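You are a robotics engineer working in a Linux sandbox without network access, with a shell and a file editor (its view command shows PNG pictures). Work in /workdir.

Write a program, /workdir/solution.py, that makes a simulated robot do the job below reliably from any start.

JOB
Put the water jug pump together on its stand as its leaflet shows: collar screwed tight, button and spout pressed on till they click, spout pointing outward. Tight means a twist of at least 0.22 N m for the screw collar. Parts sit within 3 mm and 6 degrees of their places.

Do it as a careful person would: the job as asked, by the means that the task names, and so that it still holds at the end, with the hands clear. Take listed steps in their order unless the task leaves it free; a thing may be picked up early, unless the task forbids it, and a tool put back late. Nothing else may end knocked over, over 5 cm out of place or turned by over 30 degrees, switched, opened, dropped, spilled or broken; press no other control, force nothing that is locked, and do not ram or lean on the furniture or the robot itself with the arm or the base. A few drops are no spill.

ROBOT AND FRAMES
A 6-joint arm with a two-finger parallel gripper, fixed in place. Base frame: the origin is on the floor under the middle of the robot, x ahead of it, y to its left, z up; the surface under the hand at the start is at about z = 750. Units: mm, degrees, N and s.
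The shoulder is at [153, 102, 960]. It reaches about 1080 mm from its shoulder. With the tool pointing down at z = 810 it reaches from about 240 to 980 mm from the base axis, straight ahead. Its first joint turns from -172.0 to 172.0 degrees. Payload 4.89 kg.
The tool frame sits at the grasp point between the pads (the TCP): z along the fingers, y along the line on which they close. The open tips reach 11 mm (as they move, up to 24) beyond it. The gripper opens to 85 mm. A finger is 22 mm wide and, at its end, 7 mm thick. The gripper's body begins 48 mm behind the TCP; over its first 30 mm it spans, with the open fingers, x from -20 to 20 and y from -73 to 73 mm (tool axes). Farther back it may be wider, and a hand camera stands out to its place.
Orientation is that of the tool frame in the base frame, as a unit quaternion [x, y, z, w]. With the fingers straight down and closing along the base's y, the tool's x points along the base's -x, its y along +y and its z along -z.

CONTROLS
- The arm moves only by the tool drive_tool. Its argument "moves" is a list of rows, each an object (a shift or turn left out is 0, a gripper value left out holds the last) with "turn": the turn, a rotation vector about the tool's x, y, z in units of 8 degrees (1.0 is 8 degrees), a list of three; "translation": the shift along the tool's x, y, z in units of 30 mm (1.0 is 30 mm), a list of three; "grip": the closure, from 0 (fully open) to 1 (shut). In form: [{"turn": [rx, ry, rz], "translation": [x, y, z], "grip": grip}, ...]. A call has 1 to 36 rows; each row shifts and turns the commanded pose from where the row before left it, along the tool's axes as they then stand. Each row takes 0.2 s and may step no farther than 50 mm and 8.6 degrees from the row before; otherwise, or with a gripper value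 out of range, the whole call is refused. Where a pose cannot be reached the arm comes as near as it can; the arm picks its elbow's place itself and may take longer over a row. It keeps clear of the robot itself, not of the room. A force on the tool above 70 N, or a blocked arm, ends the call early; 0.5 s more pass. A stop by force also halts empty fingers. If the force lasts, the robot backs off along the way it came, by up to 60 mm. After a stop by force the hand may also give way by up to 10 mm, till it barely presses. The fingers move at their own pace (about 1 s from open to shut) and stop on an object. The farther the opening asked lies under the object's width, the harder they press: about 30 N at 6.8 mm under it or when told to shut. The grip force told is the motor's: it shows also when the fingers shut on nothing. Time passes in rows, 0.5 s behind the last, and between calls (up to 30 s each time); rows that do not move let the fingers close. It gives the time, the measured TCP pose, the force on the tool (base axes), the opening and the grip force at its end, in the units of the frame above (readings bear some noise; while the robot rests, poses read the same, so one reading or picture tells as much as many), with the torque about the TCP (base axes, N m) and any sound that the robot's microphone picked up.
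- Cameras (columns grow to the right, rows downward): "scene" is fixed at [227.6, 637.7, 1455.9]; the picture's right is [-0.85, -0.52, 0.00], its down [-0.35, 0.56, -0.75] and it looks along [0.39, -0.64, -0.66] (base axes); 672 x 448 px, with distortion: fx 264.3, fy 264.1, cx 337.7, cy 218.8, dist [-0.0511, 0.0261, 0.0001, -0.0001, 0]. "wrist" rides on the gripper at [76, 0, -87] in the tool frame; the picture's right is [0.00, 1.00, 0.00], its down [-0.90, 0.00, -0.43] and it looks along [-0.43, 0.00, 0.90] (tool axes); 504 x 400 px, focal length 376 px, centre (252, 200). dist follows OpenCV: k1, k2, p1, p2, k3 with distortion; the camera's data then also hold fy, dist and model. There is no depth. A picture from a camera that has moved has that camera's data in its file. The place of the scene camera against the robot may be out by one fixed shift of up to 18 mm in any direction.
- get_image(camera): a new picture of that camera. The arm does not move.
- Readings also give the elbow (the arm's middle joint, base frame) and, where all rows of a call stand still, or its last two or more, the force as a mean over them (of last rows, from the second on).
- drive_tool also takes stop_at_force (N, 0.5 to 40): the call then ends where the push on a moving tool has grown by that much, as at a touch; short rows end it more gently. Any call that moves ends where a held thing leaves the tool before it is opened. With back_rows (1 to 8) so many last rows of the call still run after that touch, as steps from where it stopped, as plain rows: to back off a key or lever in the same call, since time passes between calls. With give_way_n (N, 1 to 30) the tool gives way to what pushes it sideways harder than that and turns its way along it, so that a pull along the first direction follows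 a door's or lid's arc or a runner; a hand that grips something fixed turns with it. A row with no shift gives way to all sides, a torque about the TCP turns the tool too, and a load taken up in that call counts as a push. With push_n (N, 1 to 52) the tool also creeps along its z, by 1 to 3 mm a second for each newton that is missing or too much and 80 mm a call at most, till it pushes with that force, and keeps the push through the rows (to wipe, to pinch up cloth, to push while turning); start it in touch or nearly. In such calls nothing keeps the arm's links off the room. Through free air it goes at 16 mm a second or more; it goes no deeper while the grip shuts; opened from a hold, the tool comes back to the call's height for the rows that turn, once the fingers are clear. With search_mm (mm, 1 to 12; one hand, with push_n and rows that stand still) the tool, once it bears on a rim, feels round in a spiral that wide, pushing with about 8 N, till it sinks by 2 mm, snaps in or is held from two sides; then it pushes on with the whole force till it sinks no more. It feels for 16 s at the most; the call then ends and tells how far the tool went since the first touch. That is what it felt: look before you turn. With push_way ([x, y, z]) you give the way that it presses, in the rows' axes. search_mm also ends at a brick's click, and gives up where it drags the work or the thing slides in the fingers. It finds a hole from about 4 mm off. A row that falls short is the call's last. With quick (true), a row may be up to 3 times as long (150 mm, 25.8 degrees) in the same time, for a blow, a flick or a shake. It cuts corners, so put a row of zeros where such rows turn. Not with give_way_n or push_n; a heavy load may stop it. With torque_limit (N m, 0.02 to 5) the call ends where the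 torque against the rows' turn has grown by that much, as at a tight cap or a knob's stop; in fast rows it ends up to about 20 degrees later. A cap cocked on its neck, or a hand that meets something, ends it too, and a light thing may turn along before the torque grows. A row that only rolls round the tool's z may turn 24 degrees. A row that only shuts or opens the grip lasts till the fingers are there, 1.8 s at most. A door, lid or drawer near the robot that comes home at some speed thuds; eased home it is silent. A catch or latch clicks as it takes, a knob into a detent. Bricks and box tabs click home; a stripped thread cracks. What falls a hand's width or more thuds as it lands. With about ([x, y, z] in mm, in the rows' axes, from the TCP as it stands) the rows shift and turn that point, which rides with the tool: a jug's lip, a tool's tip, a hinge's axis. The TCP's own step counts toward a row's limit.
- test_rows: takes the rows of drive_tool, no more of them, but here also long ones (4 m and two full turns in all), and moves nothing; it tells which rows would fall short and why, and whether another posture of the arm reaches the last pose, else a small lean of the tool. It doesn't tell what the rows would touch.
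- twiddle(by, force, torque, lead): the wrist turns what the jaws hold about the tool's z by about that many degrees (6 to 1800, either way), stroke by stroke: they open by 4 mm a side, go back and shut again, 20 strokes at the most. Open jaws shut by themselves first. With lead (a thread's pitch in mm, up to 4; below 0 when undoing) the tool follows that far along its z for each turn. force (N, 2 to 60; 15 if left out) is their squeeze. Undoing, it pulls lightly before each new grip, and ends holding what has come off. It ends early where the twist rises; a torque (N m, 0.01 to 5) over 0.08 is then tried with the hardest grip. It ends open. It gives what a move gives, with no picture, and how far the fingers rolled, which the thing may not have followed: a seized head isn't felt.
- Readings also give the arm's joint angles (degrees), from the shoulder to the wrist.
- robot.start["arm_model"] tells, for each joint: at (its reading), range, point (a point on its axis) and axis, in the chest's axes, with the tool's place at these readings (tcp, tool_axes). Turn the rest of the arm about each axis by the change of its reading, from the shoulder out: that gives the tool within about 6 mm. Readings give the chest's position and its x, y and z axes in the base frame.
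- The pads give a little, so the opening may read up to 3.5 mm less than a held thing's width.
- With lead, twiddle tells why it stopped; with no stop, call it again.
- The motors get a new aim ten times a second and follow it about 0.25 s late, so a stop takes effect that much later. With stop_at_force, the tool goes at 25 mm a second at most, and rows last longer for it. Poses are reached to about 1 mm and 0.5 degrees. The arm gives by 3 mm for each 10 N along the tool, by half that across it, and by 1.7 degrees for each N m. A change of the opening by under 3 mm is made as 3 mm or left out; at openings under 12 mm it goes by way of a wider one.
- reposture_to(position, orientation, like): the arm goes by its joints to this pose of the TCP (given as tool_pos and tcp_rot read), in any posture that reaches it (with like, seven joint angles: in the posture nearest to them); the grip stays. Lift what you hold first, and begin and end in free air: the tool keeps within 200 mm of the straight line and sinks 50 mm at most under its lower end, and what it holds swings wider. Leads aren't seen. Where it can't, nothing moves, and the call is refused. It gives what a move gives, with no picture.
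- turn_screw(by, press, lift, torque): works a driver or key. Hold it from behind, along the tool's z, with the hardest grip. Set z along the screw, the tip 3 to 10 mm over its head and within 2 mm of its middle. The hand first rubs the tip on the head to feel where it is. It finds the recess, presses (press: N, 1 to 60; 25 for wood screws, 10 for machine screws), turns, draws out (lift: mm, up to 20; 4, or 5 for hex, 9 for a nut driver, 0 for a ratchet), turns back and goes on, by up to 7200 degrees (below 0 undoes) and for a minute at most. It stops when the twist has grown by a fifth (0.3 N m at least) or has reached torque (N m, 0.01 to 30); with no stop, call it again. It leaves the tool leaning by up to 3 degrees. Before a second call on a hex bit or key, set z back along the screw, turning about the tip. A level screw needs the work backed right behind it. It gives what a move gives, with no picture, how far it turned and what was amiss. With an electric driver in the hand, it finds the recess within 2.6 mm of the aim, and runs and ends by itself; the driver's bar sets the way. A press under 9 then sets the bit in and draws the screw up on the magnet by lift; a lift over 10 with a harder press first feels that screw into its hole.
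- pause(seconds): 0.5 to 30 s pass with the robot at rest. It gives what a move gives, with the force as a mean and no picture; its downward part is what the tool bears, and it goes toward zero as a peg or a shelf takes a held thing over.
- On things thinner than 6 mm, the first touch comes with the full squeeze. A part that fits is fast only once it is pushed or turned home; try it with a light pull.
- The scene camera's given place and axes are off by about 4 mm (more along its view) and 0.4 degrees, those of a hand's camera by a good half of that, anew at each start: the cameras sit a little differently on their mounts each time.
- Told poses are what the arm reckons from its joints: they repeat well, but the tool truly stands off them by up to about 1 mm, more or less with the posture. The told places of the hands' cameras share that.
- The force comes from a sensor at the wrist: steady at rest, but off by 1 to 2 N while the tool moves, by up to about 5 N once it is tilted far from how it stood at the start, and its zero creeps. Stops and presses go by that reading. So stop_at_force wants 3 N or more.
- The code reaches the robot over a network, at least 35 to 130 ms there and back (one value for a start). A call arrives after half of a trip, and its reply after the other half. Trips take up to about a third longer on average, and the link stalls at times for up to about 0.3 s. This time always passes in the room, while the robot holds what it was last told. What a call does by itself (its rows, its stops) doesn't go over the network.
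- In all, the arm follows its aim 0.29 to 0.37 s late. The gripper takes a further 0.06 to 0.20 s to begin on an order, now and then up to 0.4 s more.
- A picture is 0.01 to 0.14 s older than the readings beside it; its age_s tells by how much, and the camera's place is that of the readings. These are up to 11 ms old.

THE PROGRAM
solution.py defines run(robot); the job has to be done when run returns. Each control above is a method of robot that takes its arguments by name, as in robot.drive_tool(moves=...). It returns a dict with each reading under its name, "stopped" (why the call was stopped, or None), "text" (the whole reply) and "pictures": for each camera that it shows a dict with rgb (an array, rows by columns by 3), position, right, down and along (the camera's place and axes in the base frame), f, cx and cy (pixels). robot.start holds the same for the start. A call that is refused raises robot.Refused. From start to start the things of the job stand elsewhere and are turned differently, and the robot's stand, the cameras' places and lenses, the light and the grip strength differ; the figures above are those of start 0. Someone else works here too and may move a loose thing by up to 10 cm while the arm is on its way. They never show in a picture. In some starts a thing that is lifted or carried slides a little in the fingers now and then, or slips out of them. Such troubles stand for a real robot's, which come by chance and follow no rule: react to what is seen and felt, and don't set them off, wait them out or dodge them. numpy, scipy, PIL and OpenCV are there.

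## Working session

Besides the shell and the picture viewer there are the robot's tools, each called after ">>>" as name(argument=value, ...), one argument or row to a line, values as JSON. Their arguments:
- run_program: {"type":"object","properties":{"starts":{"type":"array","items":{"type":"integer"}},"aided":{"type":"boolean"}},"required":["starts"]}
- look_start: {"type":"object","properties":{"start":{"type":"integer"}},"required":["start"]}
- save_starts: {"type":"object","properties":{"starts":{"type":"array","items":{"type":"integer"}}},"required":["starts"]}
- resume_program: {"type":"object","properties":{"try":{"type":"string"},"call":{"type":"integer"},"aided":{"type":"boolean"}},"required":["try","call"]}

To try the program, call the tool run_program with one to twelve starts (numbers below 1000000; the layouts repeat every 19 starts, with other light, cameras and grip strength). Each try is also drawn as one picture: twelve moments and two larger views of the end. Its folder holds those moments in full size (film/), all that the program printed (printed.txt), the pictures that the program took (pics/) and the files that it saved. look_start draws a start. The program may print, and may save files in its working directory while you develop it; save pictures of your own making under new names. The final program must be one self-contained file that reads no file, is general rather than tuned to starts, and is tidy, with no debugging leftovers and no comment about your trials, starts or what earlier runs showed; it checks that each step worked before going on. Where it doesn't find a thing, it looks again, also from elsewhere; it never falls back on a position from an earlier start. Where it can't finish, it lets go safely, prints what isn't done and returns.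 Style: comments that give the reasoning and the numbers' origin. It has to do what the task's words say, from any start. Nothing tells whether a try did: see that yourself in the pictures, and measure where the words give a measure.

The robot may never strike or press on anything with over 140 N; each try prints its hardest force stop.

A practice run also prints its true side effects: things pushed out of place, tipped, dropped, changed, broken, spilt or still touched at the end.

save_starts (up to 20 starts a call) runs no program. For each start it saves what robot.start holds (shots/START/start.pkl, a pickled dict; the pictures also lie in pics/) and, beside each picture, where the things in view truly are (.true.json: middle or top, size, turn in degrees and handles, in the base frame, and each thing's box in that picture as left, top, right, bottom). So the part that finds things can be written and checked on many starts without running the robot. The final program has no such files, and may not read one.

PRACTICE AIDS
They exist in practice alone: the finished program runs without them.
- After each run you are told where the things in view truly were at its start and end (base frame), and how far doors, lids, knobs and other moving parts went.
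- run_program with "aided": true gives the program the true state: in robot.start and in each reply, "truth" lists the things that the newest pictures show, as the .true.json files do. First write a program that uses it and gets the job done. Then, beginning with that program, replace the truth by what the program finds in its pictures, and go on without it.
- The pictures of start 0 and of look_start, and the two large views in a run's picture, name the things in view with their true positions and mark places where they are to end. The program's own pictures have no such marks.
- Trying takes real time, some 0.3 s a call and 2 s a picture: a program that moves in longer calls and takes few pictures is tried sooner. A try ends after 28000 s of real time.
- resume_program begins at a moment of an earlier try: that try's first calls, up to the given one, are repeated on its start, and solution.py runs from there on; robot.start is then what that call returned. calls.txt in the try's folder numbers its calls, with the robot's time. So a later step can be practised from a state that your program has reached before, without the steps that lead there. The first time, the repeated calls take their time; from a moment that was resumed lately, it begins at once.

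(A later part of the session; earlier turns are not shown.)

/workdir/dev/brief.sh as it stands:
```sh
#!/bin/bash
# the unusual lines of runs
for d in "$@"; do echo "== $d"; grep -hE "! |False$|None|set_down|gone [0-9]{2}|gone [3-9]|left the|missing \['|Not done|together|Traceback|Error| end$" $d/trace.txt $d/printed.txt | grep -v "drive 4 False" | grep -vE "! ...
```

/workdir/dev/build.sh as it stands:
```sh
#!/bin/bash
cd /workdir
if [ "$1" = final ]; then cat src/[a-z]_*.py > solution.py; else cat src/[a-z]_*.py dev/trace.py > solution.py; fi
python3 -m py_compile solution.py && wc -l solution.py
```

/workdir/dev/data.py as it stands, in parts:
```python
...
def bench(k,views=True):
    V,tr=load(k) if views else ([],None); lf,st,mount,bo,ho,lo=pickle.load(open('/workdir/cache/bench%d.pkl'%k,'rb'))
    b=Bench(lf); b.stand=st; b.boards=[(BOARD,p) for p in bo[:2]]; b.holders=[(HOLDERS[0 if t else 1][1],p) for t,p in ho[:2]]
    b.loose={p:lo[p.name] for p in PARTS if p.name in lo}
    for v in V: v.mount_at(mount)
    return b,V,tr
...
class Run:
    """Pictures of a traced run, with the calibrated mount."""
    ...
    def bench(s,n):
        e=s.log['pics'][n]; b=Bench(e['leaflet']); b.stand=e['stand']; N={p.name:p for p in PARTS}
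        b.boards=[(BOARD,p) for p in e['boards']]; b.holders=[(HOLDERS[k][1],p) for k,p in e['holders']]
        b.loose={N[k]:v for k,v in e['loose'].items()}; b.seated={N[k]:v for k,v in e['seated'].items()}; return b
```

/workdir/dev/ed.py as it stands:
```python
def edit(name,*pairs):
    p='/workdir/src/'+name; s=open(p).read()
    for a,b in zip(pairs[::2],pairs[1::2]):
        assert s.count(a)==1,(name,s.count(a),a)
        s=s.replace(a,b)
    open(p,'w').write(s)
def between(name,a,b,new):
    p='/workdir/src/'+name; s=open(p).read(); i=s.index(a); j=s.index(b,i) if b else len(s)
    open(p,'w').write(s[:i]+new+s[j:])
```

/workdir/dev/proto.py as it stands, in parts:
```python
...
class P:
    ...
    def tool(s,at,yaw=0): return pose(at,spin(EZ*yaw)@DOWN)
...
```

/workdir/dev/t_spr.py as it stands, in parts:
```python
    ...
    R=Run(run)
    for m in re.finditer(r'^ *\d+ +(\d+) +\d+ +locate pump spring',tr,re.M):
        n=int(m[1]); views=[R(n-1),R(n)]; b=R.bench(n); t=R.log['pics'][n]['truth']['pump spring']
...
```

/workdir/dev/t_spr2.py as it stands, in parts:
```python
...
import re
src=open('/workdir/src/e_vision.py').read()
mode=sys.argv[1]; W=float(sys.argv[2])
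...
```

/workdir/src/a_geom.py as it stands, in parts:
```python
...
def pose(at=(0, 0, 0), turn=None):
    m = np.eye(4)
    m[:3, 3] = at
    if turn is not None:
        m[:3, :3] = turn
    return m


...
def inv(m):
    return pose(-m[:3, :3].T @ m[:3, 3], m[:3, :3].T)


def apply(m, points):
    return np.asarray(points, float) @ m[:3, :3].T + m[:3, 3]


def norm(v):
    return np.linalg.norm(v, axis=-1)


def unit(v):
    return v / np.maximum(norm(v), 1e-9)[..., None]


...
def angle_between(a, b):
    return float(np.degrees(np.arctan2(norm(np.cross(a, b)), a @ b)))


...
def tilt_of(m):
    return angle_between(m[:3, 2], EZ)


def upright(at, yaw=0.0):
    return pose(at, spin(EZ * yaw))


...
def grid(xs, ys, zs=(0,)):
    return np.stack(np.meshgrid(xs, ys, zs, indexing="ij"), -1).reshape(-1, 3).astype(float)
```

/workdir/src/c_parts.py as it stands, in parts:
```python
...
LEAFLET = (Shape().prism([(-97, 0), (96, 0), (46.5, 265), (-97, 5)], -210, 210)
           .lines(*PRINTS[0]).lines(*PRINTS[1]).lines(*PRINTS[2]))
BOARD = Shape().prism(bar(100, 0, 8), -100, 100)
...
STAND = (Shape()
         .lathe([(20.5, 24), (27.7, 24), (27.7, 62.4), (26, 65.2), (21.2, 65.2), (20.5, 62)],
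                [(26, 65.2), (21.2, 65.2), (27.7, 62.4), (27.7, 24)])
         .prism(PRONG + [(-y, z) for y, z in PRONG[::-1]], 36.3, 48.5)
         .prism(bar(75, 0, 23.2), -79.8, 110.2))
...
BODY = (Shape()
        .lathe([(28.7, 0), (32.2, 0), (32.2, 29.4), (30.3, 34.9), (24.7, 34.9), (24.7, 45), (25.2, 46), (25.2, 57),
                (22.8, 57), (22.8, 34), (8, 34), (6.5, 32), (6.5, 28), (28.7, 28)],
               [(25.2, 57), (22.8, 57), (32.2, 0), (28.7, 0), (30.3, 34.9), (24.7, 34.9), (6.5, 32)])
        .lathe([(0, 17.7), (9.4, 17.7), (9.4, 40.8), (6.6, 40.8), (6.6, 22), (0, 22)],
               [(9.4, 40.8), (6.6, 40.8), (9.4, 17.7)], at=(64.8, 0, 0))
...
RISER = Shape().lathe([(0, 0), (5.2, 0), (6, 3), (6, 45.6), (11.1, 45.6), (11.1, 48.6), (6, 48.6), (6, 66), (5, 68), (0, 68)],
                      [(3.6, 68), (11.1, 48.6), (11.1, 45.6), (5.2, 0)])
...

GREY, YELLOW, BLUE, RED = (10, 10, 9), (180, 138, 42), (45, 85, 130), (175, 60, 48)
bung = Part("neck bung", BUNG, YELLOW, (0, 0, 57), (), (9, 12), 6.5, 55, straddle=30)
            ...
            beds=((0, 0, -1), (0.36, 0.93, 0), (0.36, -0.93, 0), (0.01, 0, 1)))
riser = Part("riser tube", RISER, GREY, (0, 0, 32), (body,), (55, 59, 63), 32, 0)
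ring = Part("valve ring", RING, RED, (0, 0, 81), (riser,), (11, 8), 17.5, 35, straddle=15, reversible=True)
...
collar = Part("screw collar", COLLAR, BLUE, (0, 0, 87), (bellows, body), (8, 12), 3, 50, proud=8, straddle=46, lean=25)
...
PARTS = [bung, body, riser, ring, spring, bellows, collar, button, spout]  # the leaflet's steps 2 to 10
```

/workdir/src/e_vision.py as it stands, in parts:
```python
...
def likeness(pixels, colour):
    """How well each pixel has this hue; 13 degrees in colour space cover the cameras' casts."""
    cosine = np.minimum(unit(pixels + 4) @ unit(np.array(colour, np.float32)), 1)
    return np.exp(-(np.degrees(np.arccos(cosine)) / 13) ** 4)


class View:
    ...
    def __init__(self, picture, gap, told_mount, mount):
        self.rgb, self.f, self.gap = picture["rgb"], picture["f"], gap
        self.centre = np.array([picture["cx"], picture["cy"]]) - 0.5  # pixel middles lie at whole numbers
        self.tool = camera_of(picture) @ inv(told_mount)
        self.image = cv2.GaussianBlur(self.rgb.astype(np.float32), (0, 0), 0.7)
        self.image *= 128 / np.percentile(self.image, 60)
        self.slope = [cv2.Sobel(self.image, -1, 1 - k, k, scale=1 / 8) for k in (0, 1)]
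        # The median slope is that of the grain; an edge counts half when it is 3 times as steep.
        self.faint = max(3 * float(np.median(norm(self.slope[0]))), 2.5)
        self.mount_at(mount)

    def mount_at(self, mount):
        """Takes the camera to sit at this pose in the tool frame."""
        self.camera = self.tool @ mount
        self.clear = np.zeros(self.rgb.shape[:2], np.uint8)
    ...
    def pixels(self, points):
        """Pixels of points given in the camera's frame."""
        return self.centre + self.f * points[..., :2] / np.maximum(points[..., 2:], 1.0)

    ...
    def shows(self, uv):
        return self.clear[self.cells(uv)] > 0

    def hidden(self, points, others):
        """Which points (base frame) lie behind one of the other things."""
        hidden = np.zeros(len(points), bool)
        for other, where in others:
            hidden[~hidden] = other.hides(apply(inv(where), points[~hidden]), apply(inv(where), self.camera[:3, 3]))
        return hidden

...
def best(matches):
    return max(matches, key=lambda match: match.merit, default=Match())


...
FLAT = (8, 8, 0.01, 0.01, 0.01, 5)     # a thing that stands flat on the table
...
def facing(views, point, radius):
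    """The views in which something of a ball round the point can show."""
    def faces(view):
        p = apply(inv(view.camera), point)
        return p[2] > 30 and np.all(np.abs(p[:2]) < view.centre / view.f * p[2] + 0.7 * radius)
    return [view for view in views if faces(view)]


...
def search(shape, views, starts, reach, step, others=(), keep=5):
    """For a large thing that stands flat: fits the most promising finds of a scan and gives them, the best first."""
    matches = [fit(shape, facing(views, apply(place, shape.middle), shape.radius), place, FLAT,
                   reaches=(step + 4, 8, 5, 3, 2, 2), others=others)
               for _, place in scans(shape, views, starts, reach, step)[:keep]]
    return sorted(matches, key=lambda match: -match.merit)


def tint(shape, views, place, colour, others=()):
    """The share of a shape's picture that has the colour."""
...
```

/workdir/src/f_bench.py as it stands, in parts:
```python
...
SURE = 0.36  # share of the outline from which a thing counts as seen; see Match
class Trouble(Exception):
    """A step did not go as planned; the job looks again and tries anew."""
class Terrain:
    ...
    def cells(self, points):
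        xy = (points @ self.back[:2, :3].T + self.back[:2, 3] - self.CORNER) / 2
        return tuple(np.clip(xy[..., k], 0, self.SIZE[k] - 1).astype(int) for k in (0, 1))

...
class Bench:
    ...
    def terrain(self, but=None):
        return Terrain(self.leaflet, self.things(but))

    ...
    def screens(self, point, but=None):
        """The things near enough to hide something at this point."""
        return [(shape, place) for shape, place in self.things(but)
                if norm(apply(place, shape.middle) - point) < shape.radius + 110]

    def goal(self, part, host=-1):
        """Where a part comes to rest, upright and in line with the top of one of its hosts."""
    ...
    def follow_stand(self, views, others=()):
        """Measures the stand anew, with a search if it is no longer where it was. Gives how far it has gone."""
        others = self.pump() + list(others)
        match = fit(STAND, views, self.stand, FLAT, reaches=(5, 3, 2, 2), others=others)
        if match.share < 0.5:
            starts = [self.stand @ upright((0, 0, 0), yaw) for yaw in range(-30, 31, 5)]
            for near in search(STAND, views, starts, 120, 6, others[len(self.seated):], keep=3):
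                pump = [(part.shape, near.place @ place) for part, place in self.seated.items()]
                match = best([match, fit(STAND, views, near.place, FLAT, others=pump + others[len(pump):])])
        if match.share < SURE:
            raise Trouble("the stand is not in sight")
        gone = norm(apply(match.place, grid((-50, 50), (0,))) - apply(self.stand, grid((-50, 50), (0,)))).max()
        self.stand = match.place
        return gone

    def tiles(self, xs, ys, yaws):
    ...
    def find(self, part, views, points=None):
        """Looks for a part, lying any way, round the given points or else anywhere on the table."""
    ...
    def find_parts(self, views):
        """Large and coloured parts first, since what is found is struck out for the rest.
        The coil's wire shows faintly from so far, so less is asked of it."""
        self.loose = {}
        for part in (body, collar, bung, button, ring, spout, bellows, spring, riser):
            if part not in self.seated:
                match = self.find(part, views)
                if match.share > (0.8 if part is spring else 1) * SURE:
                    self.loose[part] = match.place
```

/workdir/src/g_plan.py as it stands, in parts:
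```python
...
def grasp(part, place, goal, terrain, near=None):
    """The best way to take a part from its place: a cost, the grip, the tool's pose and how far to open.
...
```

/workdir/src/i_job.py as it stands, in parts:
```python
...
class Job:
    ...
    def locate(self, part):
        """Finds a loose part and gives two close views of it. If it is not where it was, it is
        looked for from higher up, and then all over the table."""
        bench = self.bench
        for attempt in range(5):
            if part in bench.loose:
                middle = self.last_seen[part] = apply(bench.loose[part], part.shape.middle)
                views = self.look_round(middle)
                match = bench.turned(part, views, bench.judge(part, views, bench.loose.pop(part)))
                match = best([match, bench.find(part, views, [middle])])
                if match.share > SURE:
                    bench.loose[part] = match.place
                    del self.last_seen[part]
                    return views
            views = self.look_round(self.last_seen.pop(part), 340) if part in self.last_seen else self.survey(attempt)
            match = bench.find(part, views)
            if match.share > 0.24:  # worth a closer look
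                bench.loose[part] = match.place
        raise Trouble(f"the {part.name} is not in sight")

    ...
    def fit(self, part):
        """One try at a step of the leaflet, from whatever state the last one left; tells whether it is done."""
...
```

View /workdir/pics/a.png

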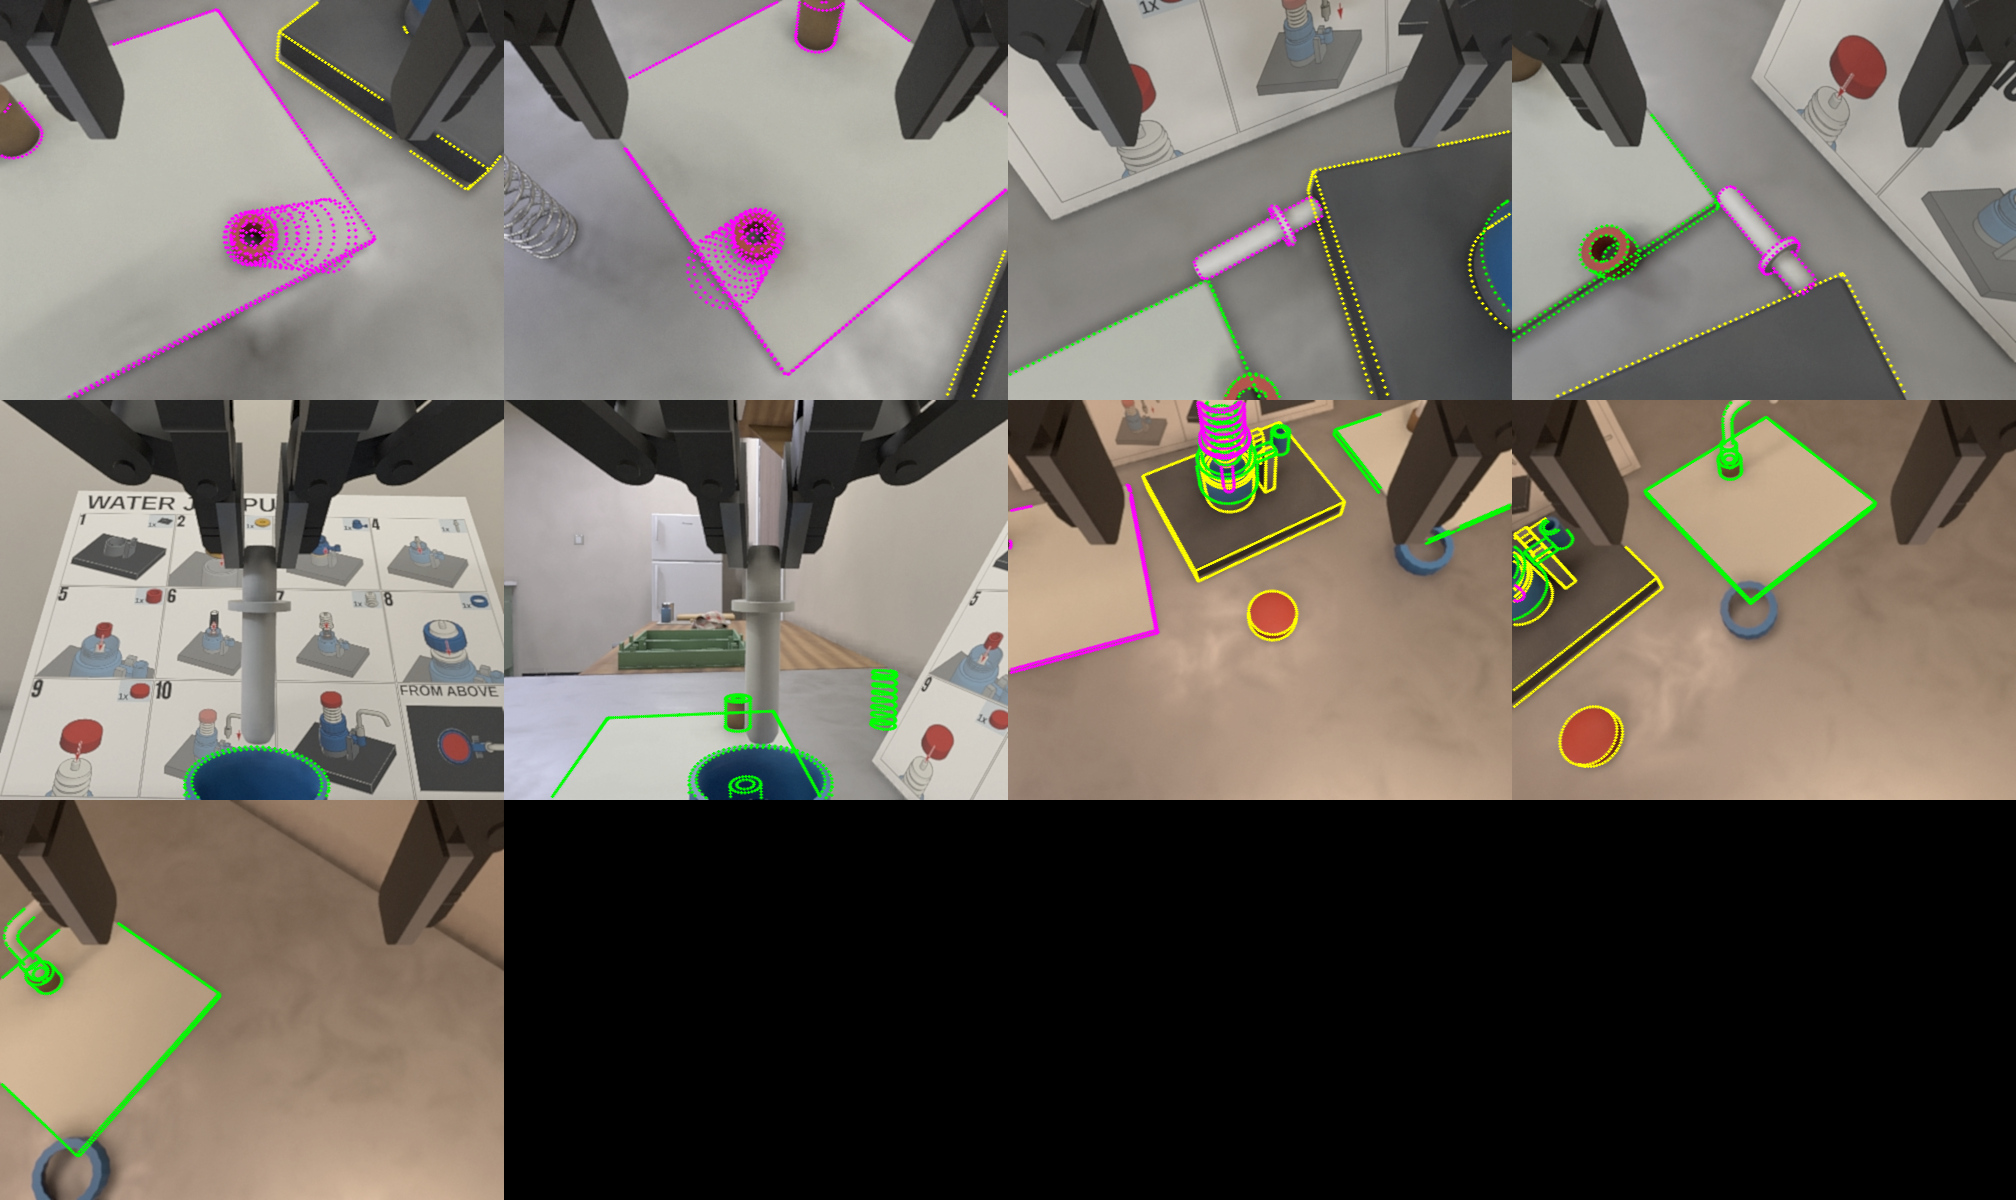

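```bash
cd /workdir && cat > dev/t_col.py <<'EOF'
exec(open('/workdir/dev/data.py').read())
import re
def med(shape,views,place,others=(),top=False):
    out=[]
    pts=apply(place,shape.skin[::1+len(shape.skin)//400])
    if top: pts=pts[pts[:,2]>pts[:,2].max()-0.5]
    for v in facing(views,apply(place,shape.middle),shape.radius):
        uv=v.pixels(apply(inv(v.camera),pts)); out.append(v.image[v.cells(uv[v.shows(uv)&~v.hidden(pts,others)])])
    return np.concatenate(out) if out else np.zeros((0,3))
rows=[]
for d in sorted(glob.glob('/workdir/runs/03[345]_*')):
    run=os.path.basename(d); tr=open(d+'/trace.txt').read(); R=Run(run)
    n=int(re.search(r'^ *\d+ +(\d+) +\d+ explore +stand',tr,re.M)[1]); b=R.bench(n+1)
    s=int(re.findall(r'^ *\d+ +(\d+) +\d+ +survey ',tr,re.M)[0]); V=[R(k) for k in range(s-9,s+1)]
    T=R.log['pics'][n]['truth']
    fing=np.array([np.median(v.image[2:-2,2:-2][v.clear[2:-2,2:-2]==0],0) for v in V])
    paper=np.median(med(LEAFLET,V,b.leaflet),0); board=np.median(np.concatenate([med(BOARD,V,p,top=True) for _,p in b.boards]),0)
    r=dict(run=run,fing=np.median(fing,0),paper=paper,board=board)
    for p in (collar,body,bung,button,ring,bellows,riser,spout):
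        t=T.get(p.name)
        if t is None: continue
        place=b.loose.get(p,pose(t['centre'])@pose(-p.shape.middle))
        r[p.name]=(np.median(med(p.shape,V,place),0),tint(p.shape,V,place,p.colour))
    rows.append(r); c=lambda x:'%.2f %.2f'%(x[0]/x[1],x[2]/x[1])
    print(run,'fing',c(r['fing']),'sd %.2f'%np.std(fing[:,0]/fing[:,2]),'paper',c(paper),'board',c(board),'| collar',c(r[collar.name][0]),'| tint',' '.join('%.2f'%r[p.name][1] for p in (collar,body,bung,button,ring,bellows,riser,spout) if p.name in r),flush=True)
pickle.dump(rows,open('/tmp/col.pkl','wb'))
EOF
OMP_NUM_THREADS=1 python3 dev/t_col.py
```

```text
033_start64 fing 1.05 0.91 sd 0.02 paper 1.05 0.93 board 1.01 0.91 | collar 0.68 1.40 | tint 0.77 0.87 0.88 0.78 0.61 1.00 1.00 0.99
033_start65 fing 1.09 0.83 sd 0.03 paper 1.05 0.87 board 1.02 0.86 | collar 0.65 1.37 | tint 0.71 0.77 0.93 0.82 0.77 1.00 1.00 0.98
033_start72 fing 1.10 0.91 sd 0.03 paper 1.06 0.93 board 1.04 0.91 | collar 0.64 1.44 | tint 0.85 0.86 0.96 0.82 0.72 1.00 1.00 0.99
033_start76 fing 0.89 0.96 sd 0.02 paper 0.90 0.96 board 0.87 0.96 | collar 0.53 1.47 | tint 0.75 0.82 0.89 0.72 0.56 0.98 0.98 0.98
033_start77 fing 1.08 0.94 sd 0.02 paper 1.05 0.94 board 1.02 0.94 | collar 0.56 1.46 | tint 0.89 0.88 0.92 0.86 0.69 1.00 1.00 0.98
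033_start78 fing 1.10 0.89 sd 0.03 paper 1.07 0.90 board 1.03 0.89 | collar 0.60 1.39 | tint 0.81 0.84 0.93 0.89 0.71 1.00 1.00 0.99
033_start79 fing 1.05 0.92 sd 0.02 paper 1.04 0.93 board 1.01 0.91 | collar 0.60 1.46 | tint 0.87 0.88 0.93 0.81 0.70 1.00 1.00 0.99
033_start80 fing 1.10 0.87 sd 0.02 paper 1.07 0.89 board 1.03 0.88 | collar 0.58 1.40 | tint 0.87 0.85 0.95 0.87 0.81 1.00 1.00 0.98
033_start81 fing 1.05 0.88 sd 0.03 paper 1.05 0.90 board 1.01 0.90 | collar 0.68 1.36 | tint 0.81 0.87 0.95 0.81 0.80 1.00 1.00 0.99
033_start82 fing 1.12 0.86 sd 0.03 paper 1.09 0.88 board 1.06 0.87 | collar 0.64 1.30 | tint 0.70 0.86 0.96 0.86 0.78 1.00 0.99 0.98
033_start83 fing 1.06 0.90 sd 0.03 paper 1.04 0.93 board 1.01 0.91 | collar 0.70 1.41 | tint 0.78 0.87 0.88 0.81 0.63 1.00 1.00 0.99
033_start84 fing 1.02 0.93 sd 0.02 paper 1.01 0.94 board 0.98 0.93 | collar 0.58 1.45 | tint 0.90 0.86 0.92 0.80 0.76 1.00 1.00 0.99
034_start72 fing 1.10 0.91 sd 0.03 paper 1.06 0.92 board 1.04 0.91 | collar 0.64 1.46 | tint 0.86 0.85 0.96 0.83 0.73 1.00 1.00 0.99
034_start77 fing 1.08 0.95 sd 0.02 paper 1.05 0.94 board 1.02 0.94 | collar 0.56 1.47 | tint 0.89 0.88 0.92 0.88 0.71 1.00 1.00 0.96
034_start85 fing 1.06 0.85 sd 0.02 paper 1.04 0.88 board 1.01 0.89 | collar 0.59 1.36 | tint 0.76 0.87 0.97 0.82 0.81 1.00 1.00 0.96
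034_start86 fing 0.98 0.96 sd 0.03 paper 0.98 0.96 board 0.96 0.95 | collar 0.64 1.47 | tint 0.82 0.88 0.92 0.82 0.61 0.99 0.99 1.00
034_start87 fing 1.11 0.88 sd 0.03 paper 1.07 0.90 board 1.03 0.89 | collar 0.62 1.39 | tint 0.77 0.76 0.94 0.86 0.78 1.00 1.00 0.98
034_start88 fing 1.15 0.87 sd 0.03 paper 1.11 0.89 board 1.07 0.88 | collar 0.65 1.40 | tint 0.78 0.73 0.95 0.88 0.72 1.00 1.00 0.98
034_start89 fing 1.01 0.87 sd 0.04 paper 1.00 0.89 board 0.97 0.88 | collar 0.57 1.39 | tint 0.82 0.86 0.91 0.86 0.60 1.00 1.00 0.99
034_start90 fing 1.08 0.92 sd 0.03 paper 1.06 0.93 board 1.02 0.91 | collar 0.62 1.46 | tint 0.82 0.85 0.94 0.79 0.78 1.00 1.00 0.99
034_start91 fing 1.08 0.89 sd 0.03 paper 1.05 0.90 board 1.02 0.90 | collar 0.61 1.44 | tint 0.87 0.86 0.98 0.84 0.74 1.00 1.00 0.99
034_start92 fing 1.11 0.86 sd 0.03 paper 1.10 0.87 board 1.06 0.87 | collar 0.64 1.31 | tint 0.76 0.82 0.94 0.88 0.82 1.00 1.00 0.97
034_start93 fing 1.09 0.85 sd 0.04 paper 1.06 0.88 board 1.02 0.86 | collar 0.68 1.26 | tint 0.73 0.81 0.94 0.84 0.72 1.00 0.97 0.99
034_start94 fing 1.08 0.86 sd 0.03 paper 1.05 0.89 board 1.02 0.89 | collar 0.67 1.37 | tint 0.73 0.83 0.97 0.89 0.63 1.00 0.99 0.98
035_start100 fing 1.12 0.85 sd 0.03 paper 1.10 0.88 board 1.06 0.87 | collar 0.80 1.35 | tint 0.59 0.78 0.95 0.80 0.76 1.00 1.00 0.99
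035_start101 fing 1.03 0.95 sd 0.03 paper 1.03 0.94 board 1.00 0.93 | collar 0.60 1.43 | tint 0.81 0.88 0.92 0.78 0.68 1.00 1.00 0.99
035_start102 fing 1.35 0.73 sd 0.07 paper 1.25 0.80 board 1.21 0.79 | collar 0.84 1.17 | tint 0.36 0.70 0.95 0.90 0.84 0.90 0.89 0.86
035_start103 fing 1.09 0.84 sd 0.03 paper 1.07 0.87 board 1.04 0.87 | collar 0.67 1.38 | tint 0.76 0.79 0.93 0.82 0.79 1.00 1.00 0.99
035_start104 fing 1.09 0.94 sd 0.03 paper 1.08 0.94 board 1.04 0.94 | collar 0.60 1.44 | tint 0.86 0.90 0.96 0.83 0.80 1.00 1.00 0.99
035_start105 fing 0.98 0.91 sd 0.03 paper 0.98 0.92 board 0.95 0.92 | collar 0.62 1.43 | tint 0.81 0.87 0.93 0.84 0.63 1.00 1.00 1.00
035_start87 fing 1.10 0.88 sd 0.02 paper 1.07 0.91 board 1.03 0.90 | collar 0.63 1.39 | tint 0.76 0.75 0.94 0.88 0.79 1.00 1.00 0.99
035_start95 fing 1.06 0.93 sd 0.03 paper 1.04 0.93 board 1.00 0.93 | collar 0.65 1.46 | tint 0.70 0.92 0.94 0.81 0.66 1.00 1.00 0.99
035_start96 fing 0.99 0.97 sd 0.03 paper 1.00 0.96 board 0.97 0.94 | collar 0.57 1.50 | tint 0.92 0.89 0.94 0.86 0.69 1.00 1.00 0.99
035_start97 fing 1.13 0.87 sd 0.03 paper 1.10 0.89 board 1.07 0.88 | collar 0.63 1.35 | tint 0.70 0.85 0.92 0.87 0.69 1.00 1.00 0.98
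035_start98 fing 1.06 0.87 sd 0.02 paper 1.04 0.89 board 1.01 0.87 | collar 0.58 1.36 | tint 0.83 0.81 0.92 0.79 0.64 1.00 1.00 0.99
035_start99 fing 1.09 0.92 sd 0.03 paper 1.08 0.92 board 1.04 0.91 | collar 0.60 1.45 | tint 0.89 0.86 0.95 0.88 0.83 1.00 1.00 0.98
```

```bash
cd /workdir && cat > /tmp/e.py <<'EOF'
exec(open('/workdir/dev/ed.py').read())
edit('e_vision.py','''        self.image = cv2.GaussianBlur(self.rgb.astype(np.float32), (0, 0), 0.7)
        self.image *= 128''','''        self.mount_at(mount)
        self.image = cv2.GaussianBlur(self.rgb.astype(np.float32), (0, 0), 0.7)
        # The grey fingers are in every picture and tell its cast, which shows a third stronger on so dark a thing.
        self.image /= (1 + np.median(self.image[2:-2, 2:-2][self.clear[2:-2, 2:-2] == 0], 0)) ** 0.75
        self.image *= 128''',
'''2.5)
        self.mount_at(mount)
''','''2.5)
''',"13 degrees in colour space cover the cameras' casts.","13 degrees in colour space cover gloss and shade.")
EOF
python3 /tmp/e.py; cat >> dev/t_col.py <<'EOF'
for p in (collar,body,bung,button,ring,bellows,riser,spout):
    c=np.array([r[p.name][0] for r in rows if p.name in r]); u=unit(c+4); m=unit(np.median(u,0))
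    print(p.name,np.median(c,0),m*200,'spread',np.sort([angle_between(x,m) for x in u])[[len(u)//2,-2,-1]])
EOF
OMP_NUM_THREADS=1 python3 dev/t_col.py | tail -21
```

```text
034_start94 fing 1.02 0.96 sd 0.01 paper 0.99 0.99 board 0.97 0.98 | collar 0.63 1.52 | tint 0.84 0.87 0.94 0.85 0.50 1.00 0.99 0.99
035_start100 fing 1.03 0.96 sd 0.01 paper 1.01 0.98 board 0.97 0.97 | collar 0.74 1.52 | tint 0.80 0.86 0.90 0.74 0.67 0.99 0.99 0.99
035_start101 fing 1.01 0.99 sd 0.01 paper 1.00 0.98 board 0.98 0.96 | collar 0.58 1.47 | tint 0.84 0.89 0.90 0.76 0.64 1.00 0.99 0.99
035_start102 fing 1.08 0.92 sd 0.01 paper 1.02 0.98 board 0.99 0.97 | collar 0.69 1.45 | tint 0.78 0.90 0.87 0.79 0.62 0.99 0.99 0.99
035_start103 fing 1.02 0.95 sd 0.01 paper 1.01 0.99 board 0.98 0.98 | collar 0.63 1.58 | tint 0.90 0.86 0.88 0.76 0.72 0.99 0.99 0.99
035_start104 fing 1.02 0.98 sd 0.01 paper 1.01 0.98 board 0.97 0.98 | collar 0.56 1.51 | tint 0.91 0.92 0.94 0.78 0.74 1.00 0.99 0.99
035_start105 fing 1.00 0.98 sd 0.01 paper 1.00 0.99 board 0.97 0.99 | collar 0.63 1.51 | tint 0.84 0.89 0.91 0.84 0.61 0.99 0.99 0.99
035_start87 fing 1.03 0.97 sd 0.00 paper 1.00 0.99 board 0.97 0.98 | collar 0.59 1.52 | tint 0.87 0.83 0.91 0.84 0.72 0.99 0.99 0.99
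035_start95 fing 1.02 0.98 sd 0.01 paper 1.00 0.99 board 0.97 0.97 | collar 0.62 1.53 | tint 0.74 0.93 0.93 0.78 0.61 1.00 0.99 0.99
035_start96 fing 1.00 0.99 sd 0.01 paper 1.00 0.97 board 0.97 0.96 | collar 0.57 1.53 | tint 0.94 0.90 0.94 0.85 0.70 1.00 1.00 0.99
035_start97 fing 1.03 0.96 sd 0.01 paper 1.01 0.99 board 0.98 0.98 | collar 0.57 1.50 | tint 0.86 0.91 0.85 0.82 0.57 0.99 0.99 0.99
035_start98 fing 1.01 0.96 sd 0.01 paper 1.00 0.99 board 0.97 0.97 | collar 0.56 1.50 | tint 0.91 0.88 0.88 0.74 0.54 0.99 0.99 1.00
035_start99 fing 1.02 0.98 sd 0.01 paper 1.01 0.97 board 0.97 0.96 | collar 0.56 1.53 | tint 0.94 0.88 0.92 0.84 0.78 1.00 0.99 0.99
screw collar [ 54.34  90.95 136.56] [ 64.38 105.15 157.48] spread [0.86 3.52 3.82]
pump body [ 37.28  65.15 104.12] [ 61.63 103.33 159.76] spread [0.73 2.26 2.84]
neck bung [164.83 132.94  45.42] [151.78 122.53  44.13] spread [0.55 1.57 3.02]
press button [151.87  59.75  51.87] [176.64  70.48  61.89] spread [1.06 2.94 3.53]
valve ring [120.81  56.08  51.71] [167.19  80.43  74.69] spread [1.2  3.18 4.07]
pump bellows [155.62 157.94 157.25] [114.65 116.07 115.69] spread [0.26 0.67 1.2 ]
riser tube [125.73 126.4  125.39] [114.49 116.03 115.88] spread [0.34 1.02 1.65]
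pump spout [156.41 157.54 155.74] [115.12 116.39 114.9 ] spread [0.2  0.64 1.  ]
```

```bash
cd /workdir && cat > /tmp/e.py <<'EOF'
exec(open('/workdir/dev/ed.py').read())
edit('c_parts.py','(10, 10, 9), (180, 138, 42), (45, 85, 130), (175, 60, 48)','(128, 128, 128), (165, 133, 45), (48, 80, 122), (138, 60, 54)',
'(55, 59, 63), 32, 0)','(55, 59, 63, 31, 16), 32, 0)')
edit('f_bench.py','''        others = self.pump() + list(others)
        match = fit(STAND, views, self.stand, FLAT, reaches=(5, 3, 2, 2), others=others)
        if match.share < 0.5:
            starts = [self.stand @ upright((0, 0, 0), yaw) for yaw in range(-30, 31, 5)]
            for near in search(STAND, views, starts, 120, 6, others[len(self.seated):], keep=3):
                pump = [(part.shape, near.place @ place) for part, place in self.seated.items()]
                match = best([match, fit(STAND, views, near.place, FLAT, others=pump + others[len(pump):])])
''','''        match = fit(STAND, views, self.stand, FLAT, reaches=(5, 3, 2, 2), others=[*self.pump(), *others])
        if match.share < 0.5 or match.count < 60:
            # The camera of a leaning hand may see nothing but the top of the pump.
            for part in {body, collar} & set(self.seated):
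                top = fit(part.shape, views, self.stand @ self.seated[part], (1, 1, 0.5, 0.3, 0.3, 0.3),
                          reaches=(4, 2, 2), others=[*self.pump(part), *others])
                if top.share > 0.5 and top.count > 20:
                    return norm((top.place - self.stand @ self.seated[part])[:2, 3])
            starts = [self.stand @ upright((0, 0, 0), yaw) for yaw in range(-30, 31, 5)]
            for near in search(STAND, views, starts, 120, 6, others, keep=3):
                pump = [(part.shape, near.place @ place) for part, place in self.seated.items()]
                match = best([match, fit(STAND, views, near.place, FLAT, others=[*pump, *others])])
''',
'''        The coil's wire shows faintly from so far, so less is asked of it."""''','''        The coil's wire shows faintly from so far, so less is asked of it if it stands upright."""''',
'''(0.8 if part is spring else 1) * SURE:
                    self.loose[part] = match.place
''','''(0.8 if part is spring and match.count and tilt_of(match.place) < 3 else 1) * SURE:
                    self.loose[part] = match.place

    def forget(self, views):
        """Strikes out the loose parts that these views should show and do not; they are looked for when needed."""
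        for part, place in list(self.loose.items()):
            match = fit(part.shape, views, place, others=self.screens(apply(place, part.shape.middle), part))
            if match.count > 100 and match.share < 0.65 * SURE:
                del self.loose[part]
''')
edit('i_job.py','''                if match.share > SURE:
                    bench.loose[part] = match.place
                    del self.last_seen[part]
''','''                if match.share > SURE:
                    bench.forget(views)
                    bench.loose[part] = match.place
                    del self.last_seen[part]
''')
EOF
python3 /tmp/e.py; cat > /tmp/a.py <<'EOF'
exec(open('/workdir/dev/data.py').read())
import re
R=Run('035_start101')
for n in (58,60,62,64,66,68,70,76,78,79):
    b=R.bench(n); v=R(n); load=[(RISER,v.tool@R.log['pics'][n]['held'][1])]
    m=fit(STAND,[v],b.stand,FLAT,reaches=(5,3,2,2),others=b.pump()+load)
    t=fit(BODY,[v],b.stand@b.seated[body],(1,1,.5,.3,.3,.3),reaches=(4,2,2),others=b.pump(body)+load)
    try: g=b.follow_stand([v],load)
    except Trouble as e: g=e
    print(n,'%.2f'%m.share,m.count,'body %.2f'%t.share,t.count,g)
b=R.bench(40); t0=time.time(); c=grasp(riser,b.loose[riser],b.goal(riser),b.terrain(riser)); print(c[0],c[1] and c[1].held,time.time()-t0)
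R=Run('035_start102'); b=R.bench(92); m=b.find(collar,[R(k) for k in range(83,93)]); print(m.share,m.place)
# forget
for d in sorted(glob.glob('/workdir/runs/035_*')):
    run=os.path.basename(d); tr=open(d+'/trace.txt').read(); R=Run(run); out=[]
    for m in list(re.finditer(r'^ *\d+ +(\d+) +\d+ +locate ',tr,re.M))[:9]:
        n=int(m[1]); b=R.bench(n); views=[R(n-1),R(n)]
        for part,place in b.loose.items():
            f=fit(part.shape,views,place,others=b.screens(apply(place,part.shape.middle),part))
            t=R.log['pics'][n]['truth'].get(part.name)
            if f.count>100 and f.share<0.42: out.append('%s %.2f/%d off %.0f'%(part.name.split()[1],f.share,f.count,norm(apply(place,part.shape.middle)-t['centre'])))
    print(run,out,flush=True)
EOF
OMP_NUM_THREADS=1 python3 /tmp/a.py > /tmp/o1 2>&1 & OMP_NUM_THREADS=1 python3 dev/t_col.py > /tmp/o2; wait; cat /tmp/o1; cut -d'|' -f3 /tmp/o2 | head -36 | awk '{for(i=2;i<=NF;i++){if(m[i]==""||$i<m[i])m[i]=$i}}END{for(i=2;i<=9;i++)printf "%s ",m[i]}'
```

```text
58 0.00 0 body 0.78 84 0.49499395104348803
60 0.00 0 body 0.83 89 0.4294563456017216
62 0.00 0 body 0.83 85 0.4170710818170397
64 0.00 0 body 0.86 91 0.6043475989305861
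66 0.00 0 body 0.84 89 0.4113450335686566
68 0.00 0 body 0.83 89 0.561003635559652
70 0.00 0 body 0.81 87 0.8043884710562473
76 0.00 0 body 0.77 83 0.17029613713932204
78 0.00 0 body 0.84 98 0.5876470454460024
79 0.19 24 body 0.07 128 122.39085541806134
36.32965475830049 [[ -0.     0.     1.   -31.  ]
 [  0.     1.     0.     0.  ]
 [ -1.     0.    -0.    20.19]
 [  0.     0.     0.     1.  ]] 0.17160296440124512
0.7765542436694969 [[  0.99  -0.    -0.12 746.29]
 [  0.     1.     0.01 116.39]
 [  0.12  -0.01   0.99 754.83]
 [  0.     0.     0.     1.  ]]
035_start100 []
035_start101 ['tube 0.24/201 off 7', 'tube 0.05/202 off 39']
035_start102 ['spring 0.24/147 off 11', 'spring 0.25/515 off 11', 'spring 0.26/528 off 11', 'spring 0.18/544 off 18']
035_start103 ['spring 0.41/576 off 1']
035_start104 ['spring 0.37/195 off 5', 'bellows 0.35/627 off 6']
035_start105 ['spring 0.41/576 off 4']
035_start87 ['spring 0.33/461 off 4', 'spring 0.39/576 off 4']
035_start95 ['spring 0.11/552 off 109', 'spring 0.11/552 off 109', 'spring 0.11/562 off 109', 'spring 0.11/556 off 109', 'spring 0.11/554 off 109', 'spring 0.11/554 off 109']
035_start96 []
035_start97 ['spring 0.40/176 off 4']
035_start98 ['spring 0.41/576 off 3']
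035_start99 []
0.77 0.80 0.88 0.83 0.71 1.00 0.98 0.95 
```

```bash
cd /workdir && cat > /tmp/e.py <<'EOF'
exec(open('/workdir/dev/ed.py').read())
s=open('/workdir/src/f_bench.py').read(); i=s.index('    def forget(')
open('/workdir/src/f_bench.py','w').write(s[:i]+'''    def review(self, views):
        """Where these views should show a loose part and do not, it is looked for close by. If there
        is no trace of it, it is struck out, so that it does not seem to stand in another's way."""
        for part, place in list(self.loose.items()):
            middle = apply(place, part.shape.middle)
            match = fit(part.shape, views, place, others=self.screens(middle, part))
            if match.count > 100 and match.share < SURE:
                found = self.find(part, views, [middle])
                if found.share > SURE:
                    self.loose[part] = found.place
                elif match.share < 0.6 * SURE:
                    del self.loose[part]
''')
edit('i_job.py','''                    bench.forget(views)
                    bench.loose[part] = match.place
''','''                    bench.loose[part] = match.place
                    bench.review(views)
''')
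EOF
python3 /tmp/e.py; cat > /tmp/a.py <<'EOF'
exec(open('/workdir/dev/data.py').read())
import re
R=Run('035_start101')
for n in (58,60,76,78,79,80,81):
    b=R.bench(n); v=R(n); load=[(RISER,v.tool@R.log['pics'][n]['held'][1])]
    print(n,[('%.2f'%m.share,m.count) for m in search(STAND,[v],[b.stand @ upright((0, 0, 0), yaw) for yaw in range(-30, 31, 5)],120,6,load,keep=3)])
print('true moves')
for d in sorted(glob.glob('/workdir/runs/03[345]_*')):
    run=os.path.basename(d); tr=open(d+'/trace.txt').read(); R=Run(run); out=[]
    for m in re.finditer(r'^ *\d+ +(\d+) +\d+ +follow_stand.* gone (\d\d+)',tr,re.M):
        n=int(m[1]); b=R.bench(n); v=R(n); h=R.log['pics'][n]['held']; load=[({p.name:p for p in PARTS}[h[0]].shape,v.tool@h[1])] if h else []
        b.follow_stand([v],load); f=fit(STAND,[v],b.stand,FLAT,reaches=(2,),others=b.pump()+load)
        print(run,n,m[2],'%.2f'%f.share,f.count,flush=True)
for d in sorted(glob.glob('/workdir/runs/035_*')):
    run=os.path.basename(d); tr=open(d+'/trace.txt').read(); R=Run(run); out=[]
    for m in list(re.finditer(r'^ *\d+ +(\d+) +\d+ +locate ',tr,re.M))[:7]:
        n=int(m[1]); b=R.bench(n); views=[R(n-1),R(n)]; old=dict(b.loose); b.review(views)
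        for part,place in old.items():
            t=R.log['pics'][n]['truth'].get(part.name); e=lambda p:'%.0f'%norm(apply(p,part.shape.middle)-t['centre'])
            if b.loose.get(part) is not place: out.append('%s %s->%s'%(part.name.split()[1],e(place),e(b.loose[part]) if part in b.loose else 'gone'))
    print(run,out,flush=True)
EOF
OMP_NUM_THREADS=1 python3 /tmp/a.py
```

```text
58 [('0.18', 406), ('0.14', 407), ('0.14', 412)]
60 [('0.17', 235), ('0.14', 307), ('0.10', 336)]
76 [('0.21', 403), ('0.15', 401), ('0.15', 407)]
78 [('0.35', 71), ('0.31', 85), ('0.33', 59)]
79 [('0.49', 463), ('0.49', 463), ('0.49', 463)]
80 [('0.32', 126), ('0.31', 128), ('0.16', 331)]
81 [('0.28', 451), ('0.27', 406), ('0.25', 412)]
true moves
033_start77 142 126 0.45 278
033_start77 143 29 0.88 220
035_start101 78 120 0.00 0
035_start101 79 122 0.74 284
035_start101 80 124 0.10 9
035_start101 81 126 0.40 227
035_start101 83 138 0.45 497
035_start96 21 64 0.77 273
035_start100 []
035_start101 ['tube 7->1']
035_start102 ['spring 11->10', 'spring 11->4', 'spring 11->11', 'spring 18->1']
035_start103 []
035_start104 ['bellows 6->1']
035_start105 []
035_start87 ['spring 4->7']
035_start95 ['spring 109->gone', 'spring 109->gone', 'spring 109->gone', 'spring 109->gone']
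035_start96 []
035_start97 []
035_start98 []
035_start99 []
```

```bash
cd /workdir && cat > /tmp/e.py <<'EOF'
exec(open('/workdir/dev/ed.py').read())
edit('f_bench.py','''        if match.share < SURE:
            raise Trouble("the stand is not in sight")
        gone = norm(apply(match.place, grid((-50, 50), (0,))) - apply(self.stand, grid((-50, 50), (0,)))).max()
''','''        gone = norm(apply(match.place, grid((-50, 50), (0,))) - apply(self.stand, grid((-50, 50), (0,)))).max()
        if match.share < (SURE if gone < 6 else 0.55):  # a search may settle on the leaflet's pictures, with up to 0.45
            raise Trouble("the stand is not in sight")
''')
EOF
python3 /tmp/e.py; dev/build.sh; N=12 dev/brief.sh runs/035_start{87,96,97,98,99,100,103,104,105}
```

```text
1832 solution.py
== runs/035_start87
 402  93   73 end
The pump is together.
== runs/035_start96
  56  21   41   follow_stand  gone 64.7
  56  21   41   line_up neck bung True False
 221  62   60   line_up pump bellows True False
 342  80   64   drive  False tcp [ 860.9 -225.8  946.4] F [-0.5, 0.6, 0.8] T [-0.09, -0.11, 0.0] gap 40.7/0.0 stopped in row 8: the held thing left the tool; the commande
 344  80   64 ! fit press button Trouble('the press button slipped out of the fingers')
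 418  98   70   line_up pump spout False False
 422  99   70   in_fingers None
 429  99   72   set_down  
 429  99   72 fit pump spout False
 452 104   73   follow_stand  gone 4.3
 452 104   73   line_up pump spout True False
 458 106   74   follow_stand  gone 5.0
== runs/035_start97
 398  92   71 end
The pump is together.
== runs/035_start98
 266  68   61   drive  False tcp [626.5 -78.1 935. ] F [0.5, 0.5, -0.3] T [-0.06, 0.07, -0.01] gap 47.6/0.1 stopped in row 12: the held thing left the tool; the command [
 268  68   61 ! fit screw collar Trouble('the screw collar slipped out of the fingers')
 447  98   69 end
The pump is together.
== runs/035_start99
 160  48   63   drive  False tcp [ 710.1 -108.3  902.2] F [0.1, 0.2, 0.3] T [-0.04, 0.03, -0.03] gap 14.3/0.0 stopped in row 14: the held thing left the tool; the command
 162  48   63 ! fit valve ring Trouble('the valve ring slipped out of the fingers')
 217  62   67   drive  False tcp [ 538.6 -145.4  914.5] F [0.1, -0.2, -0.2] T [0.01, 0.02, -0.03] gap 19.2/0.0 stopped in row 4: the held thing left the tool; the command
 219  62   67 ! fit pump spring Trouble('the pump spring slipped out of the fingers')
 488 116   90 end
The pump is together.
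== runs/035_start100
 401  93   74 end
The pump is together.
== runs/035_start103
 184  54   60   in_fingers None
 190  54   61   set_down  
 190  54   61 fit pump spring False
 426  98   75 end
The pump is together.
== runs/035_start104
 237  65   58   set_down  
 237  65   58 fit pump bellows False
 427  98   68   line_up pump spout False False
 449 102   69 end
The pump is together.
== runs/035_start105
  53  20   39 ! fit neck bung Trouble('the neck bung is no longer where it was')
 430 100   68 end
The pump is together.
```

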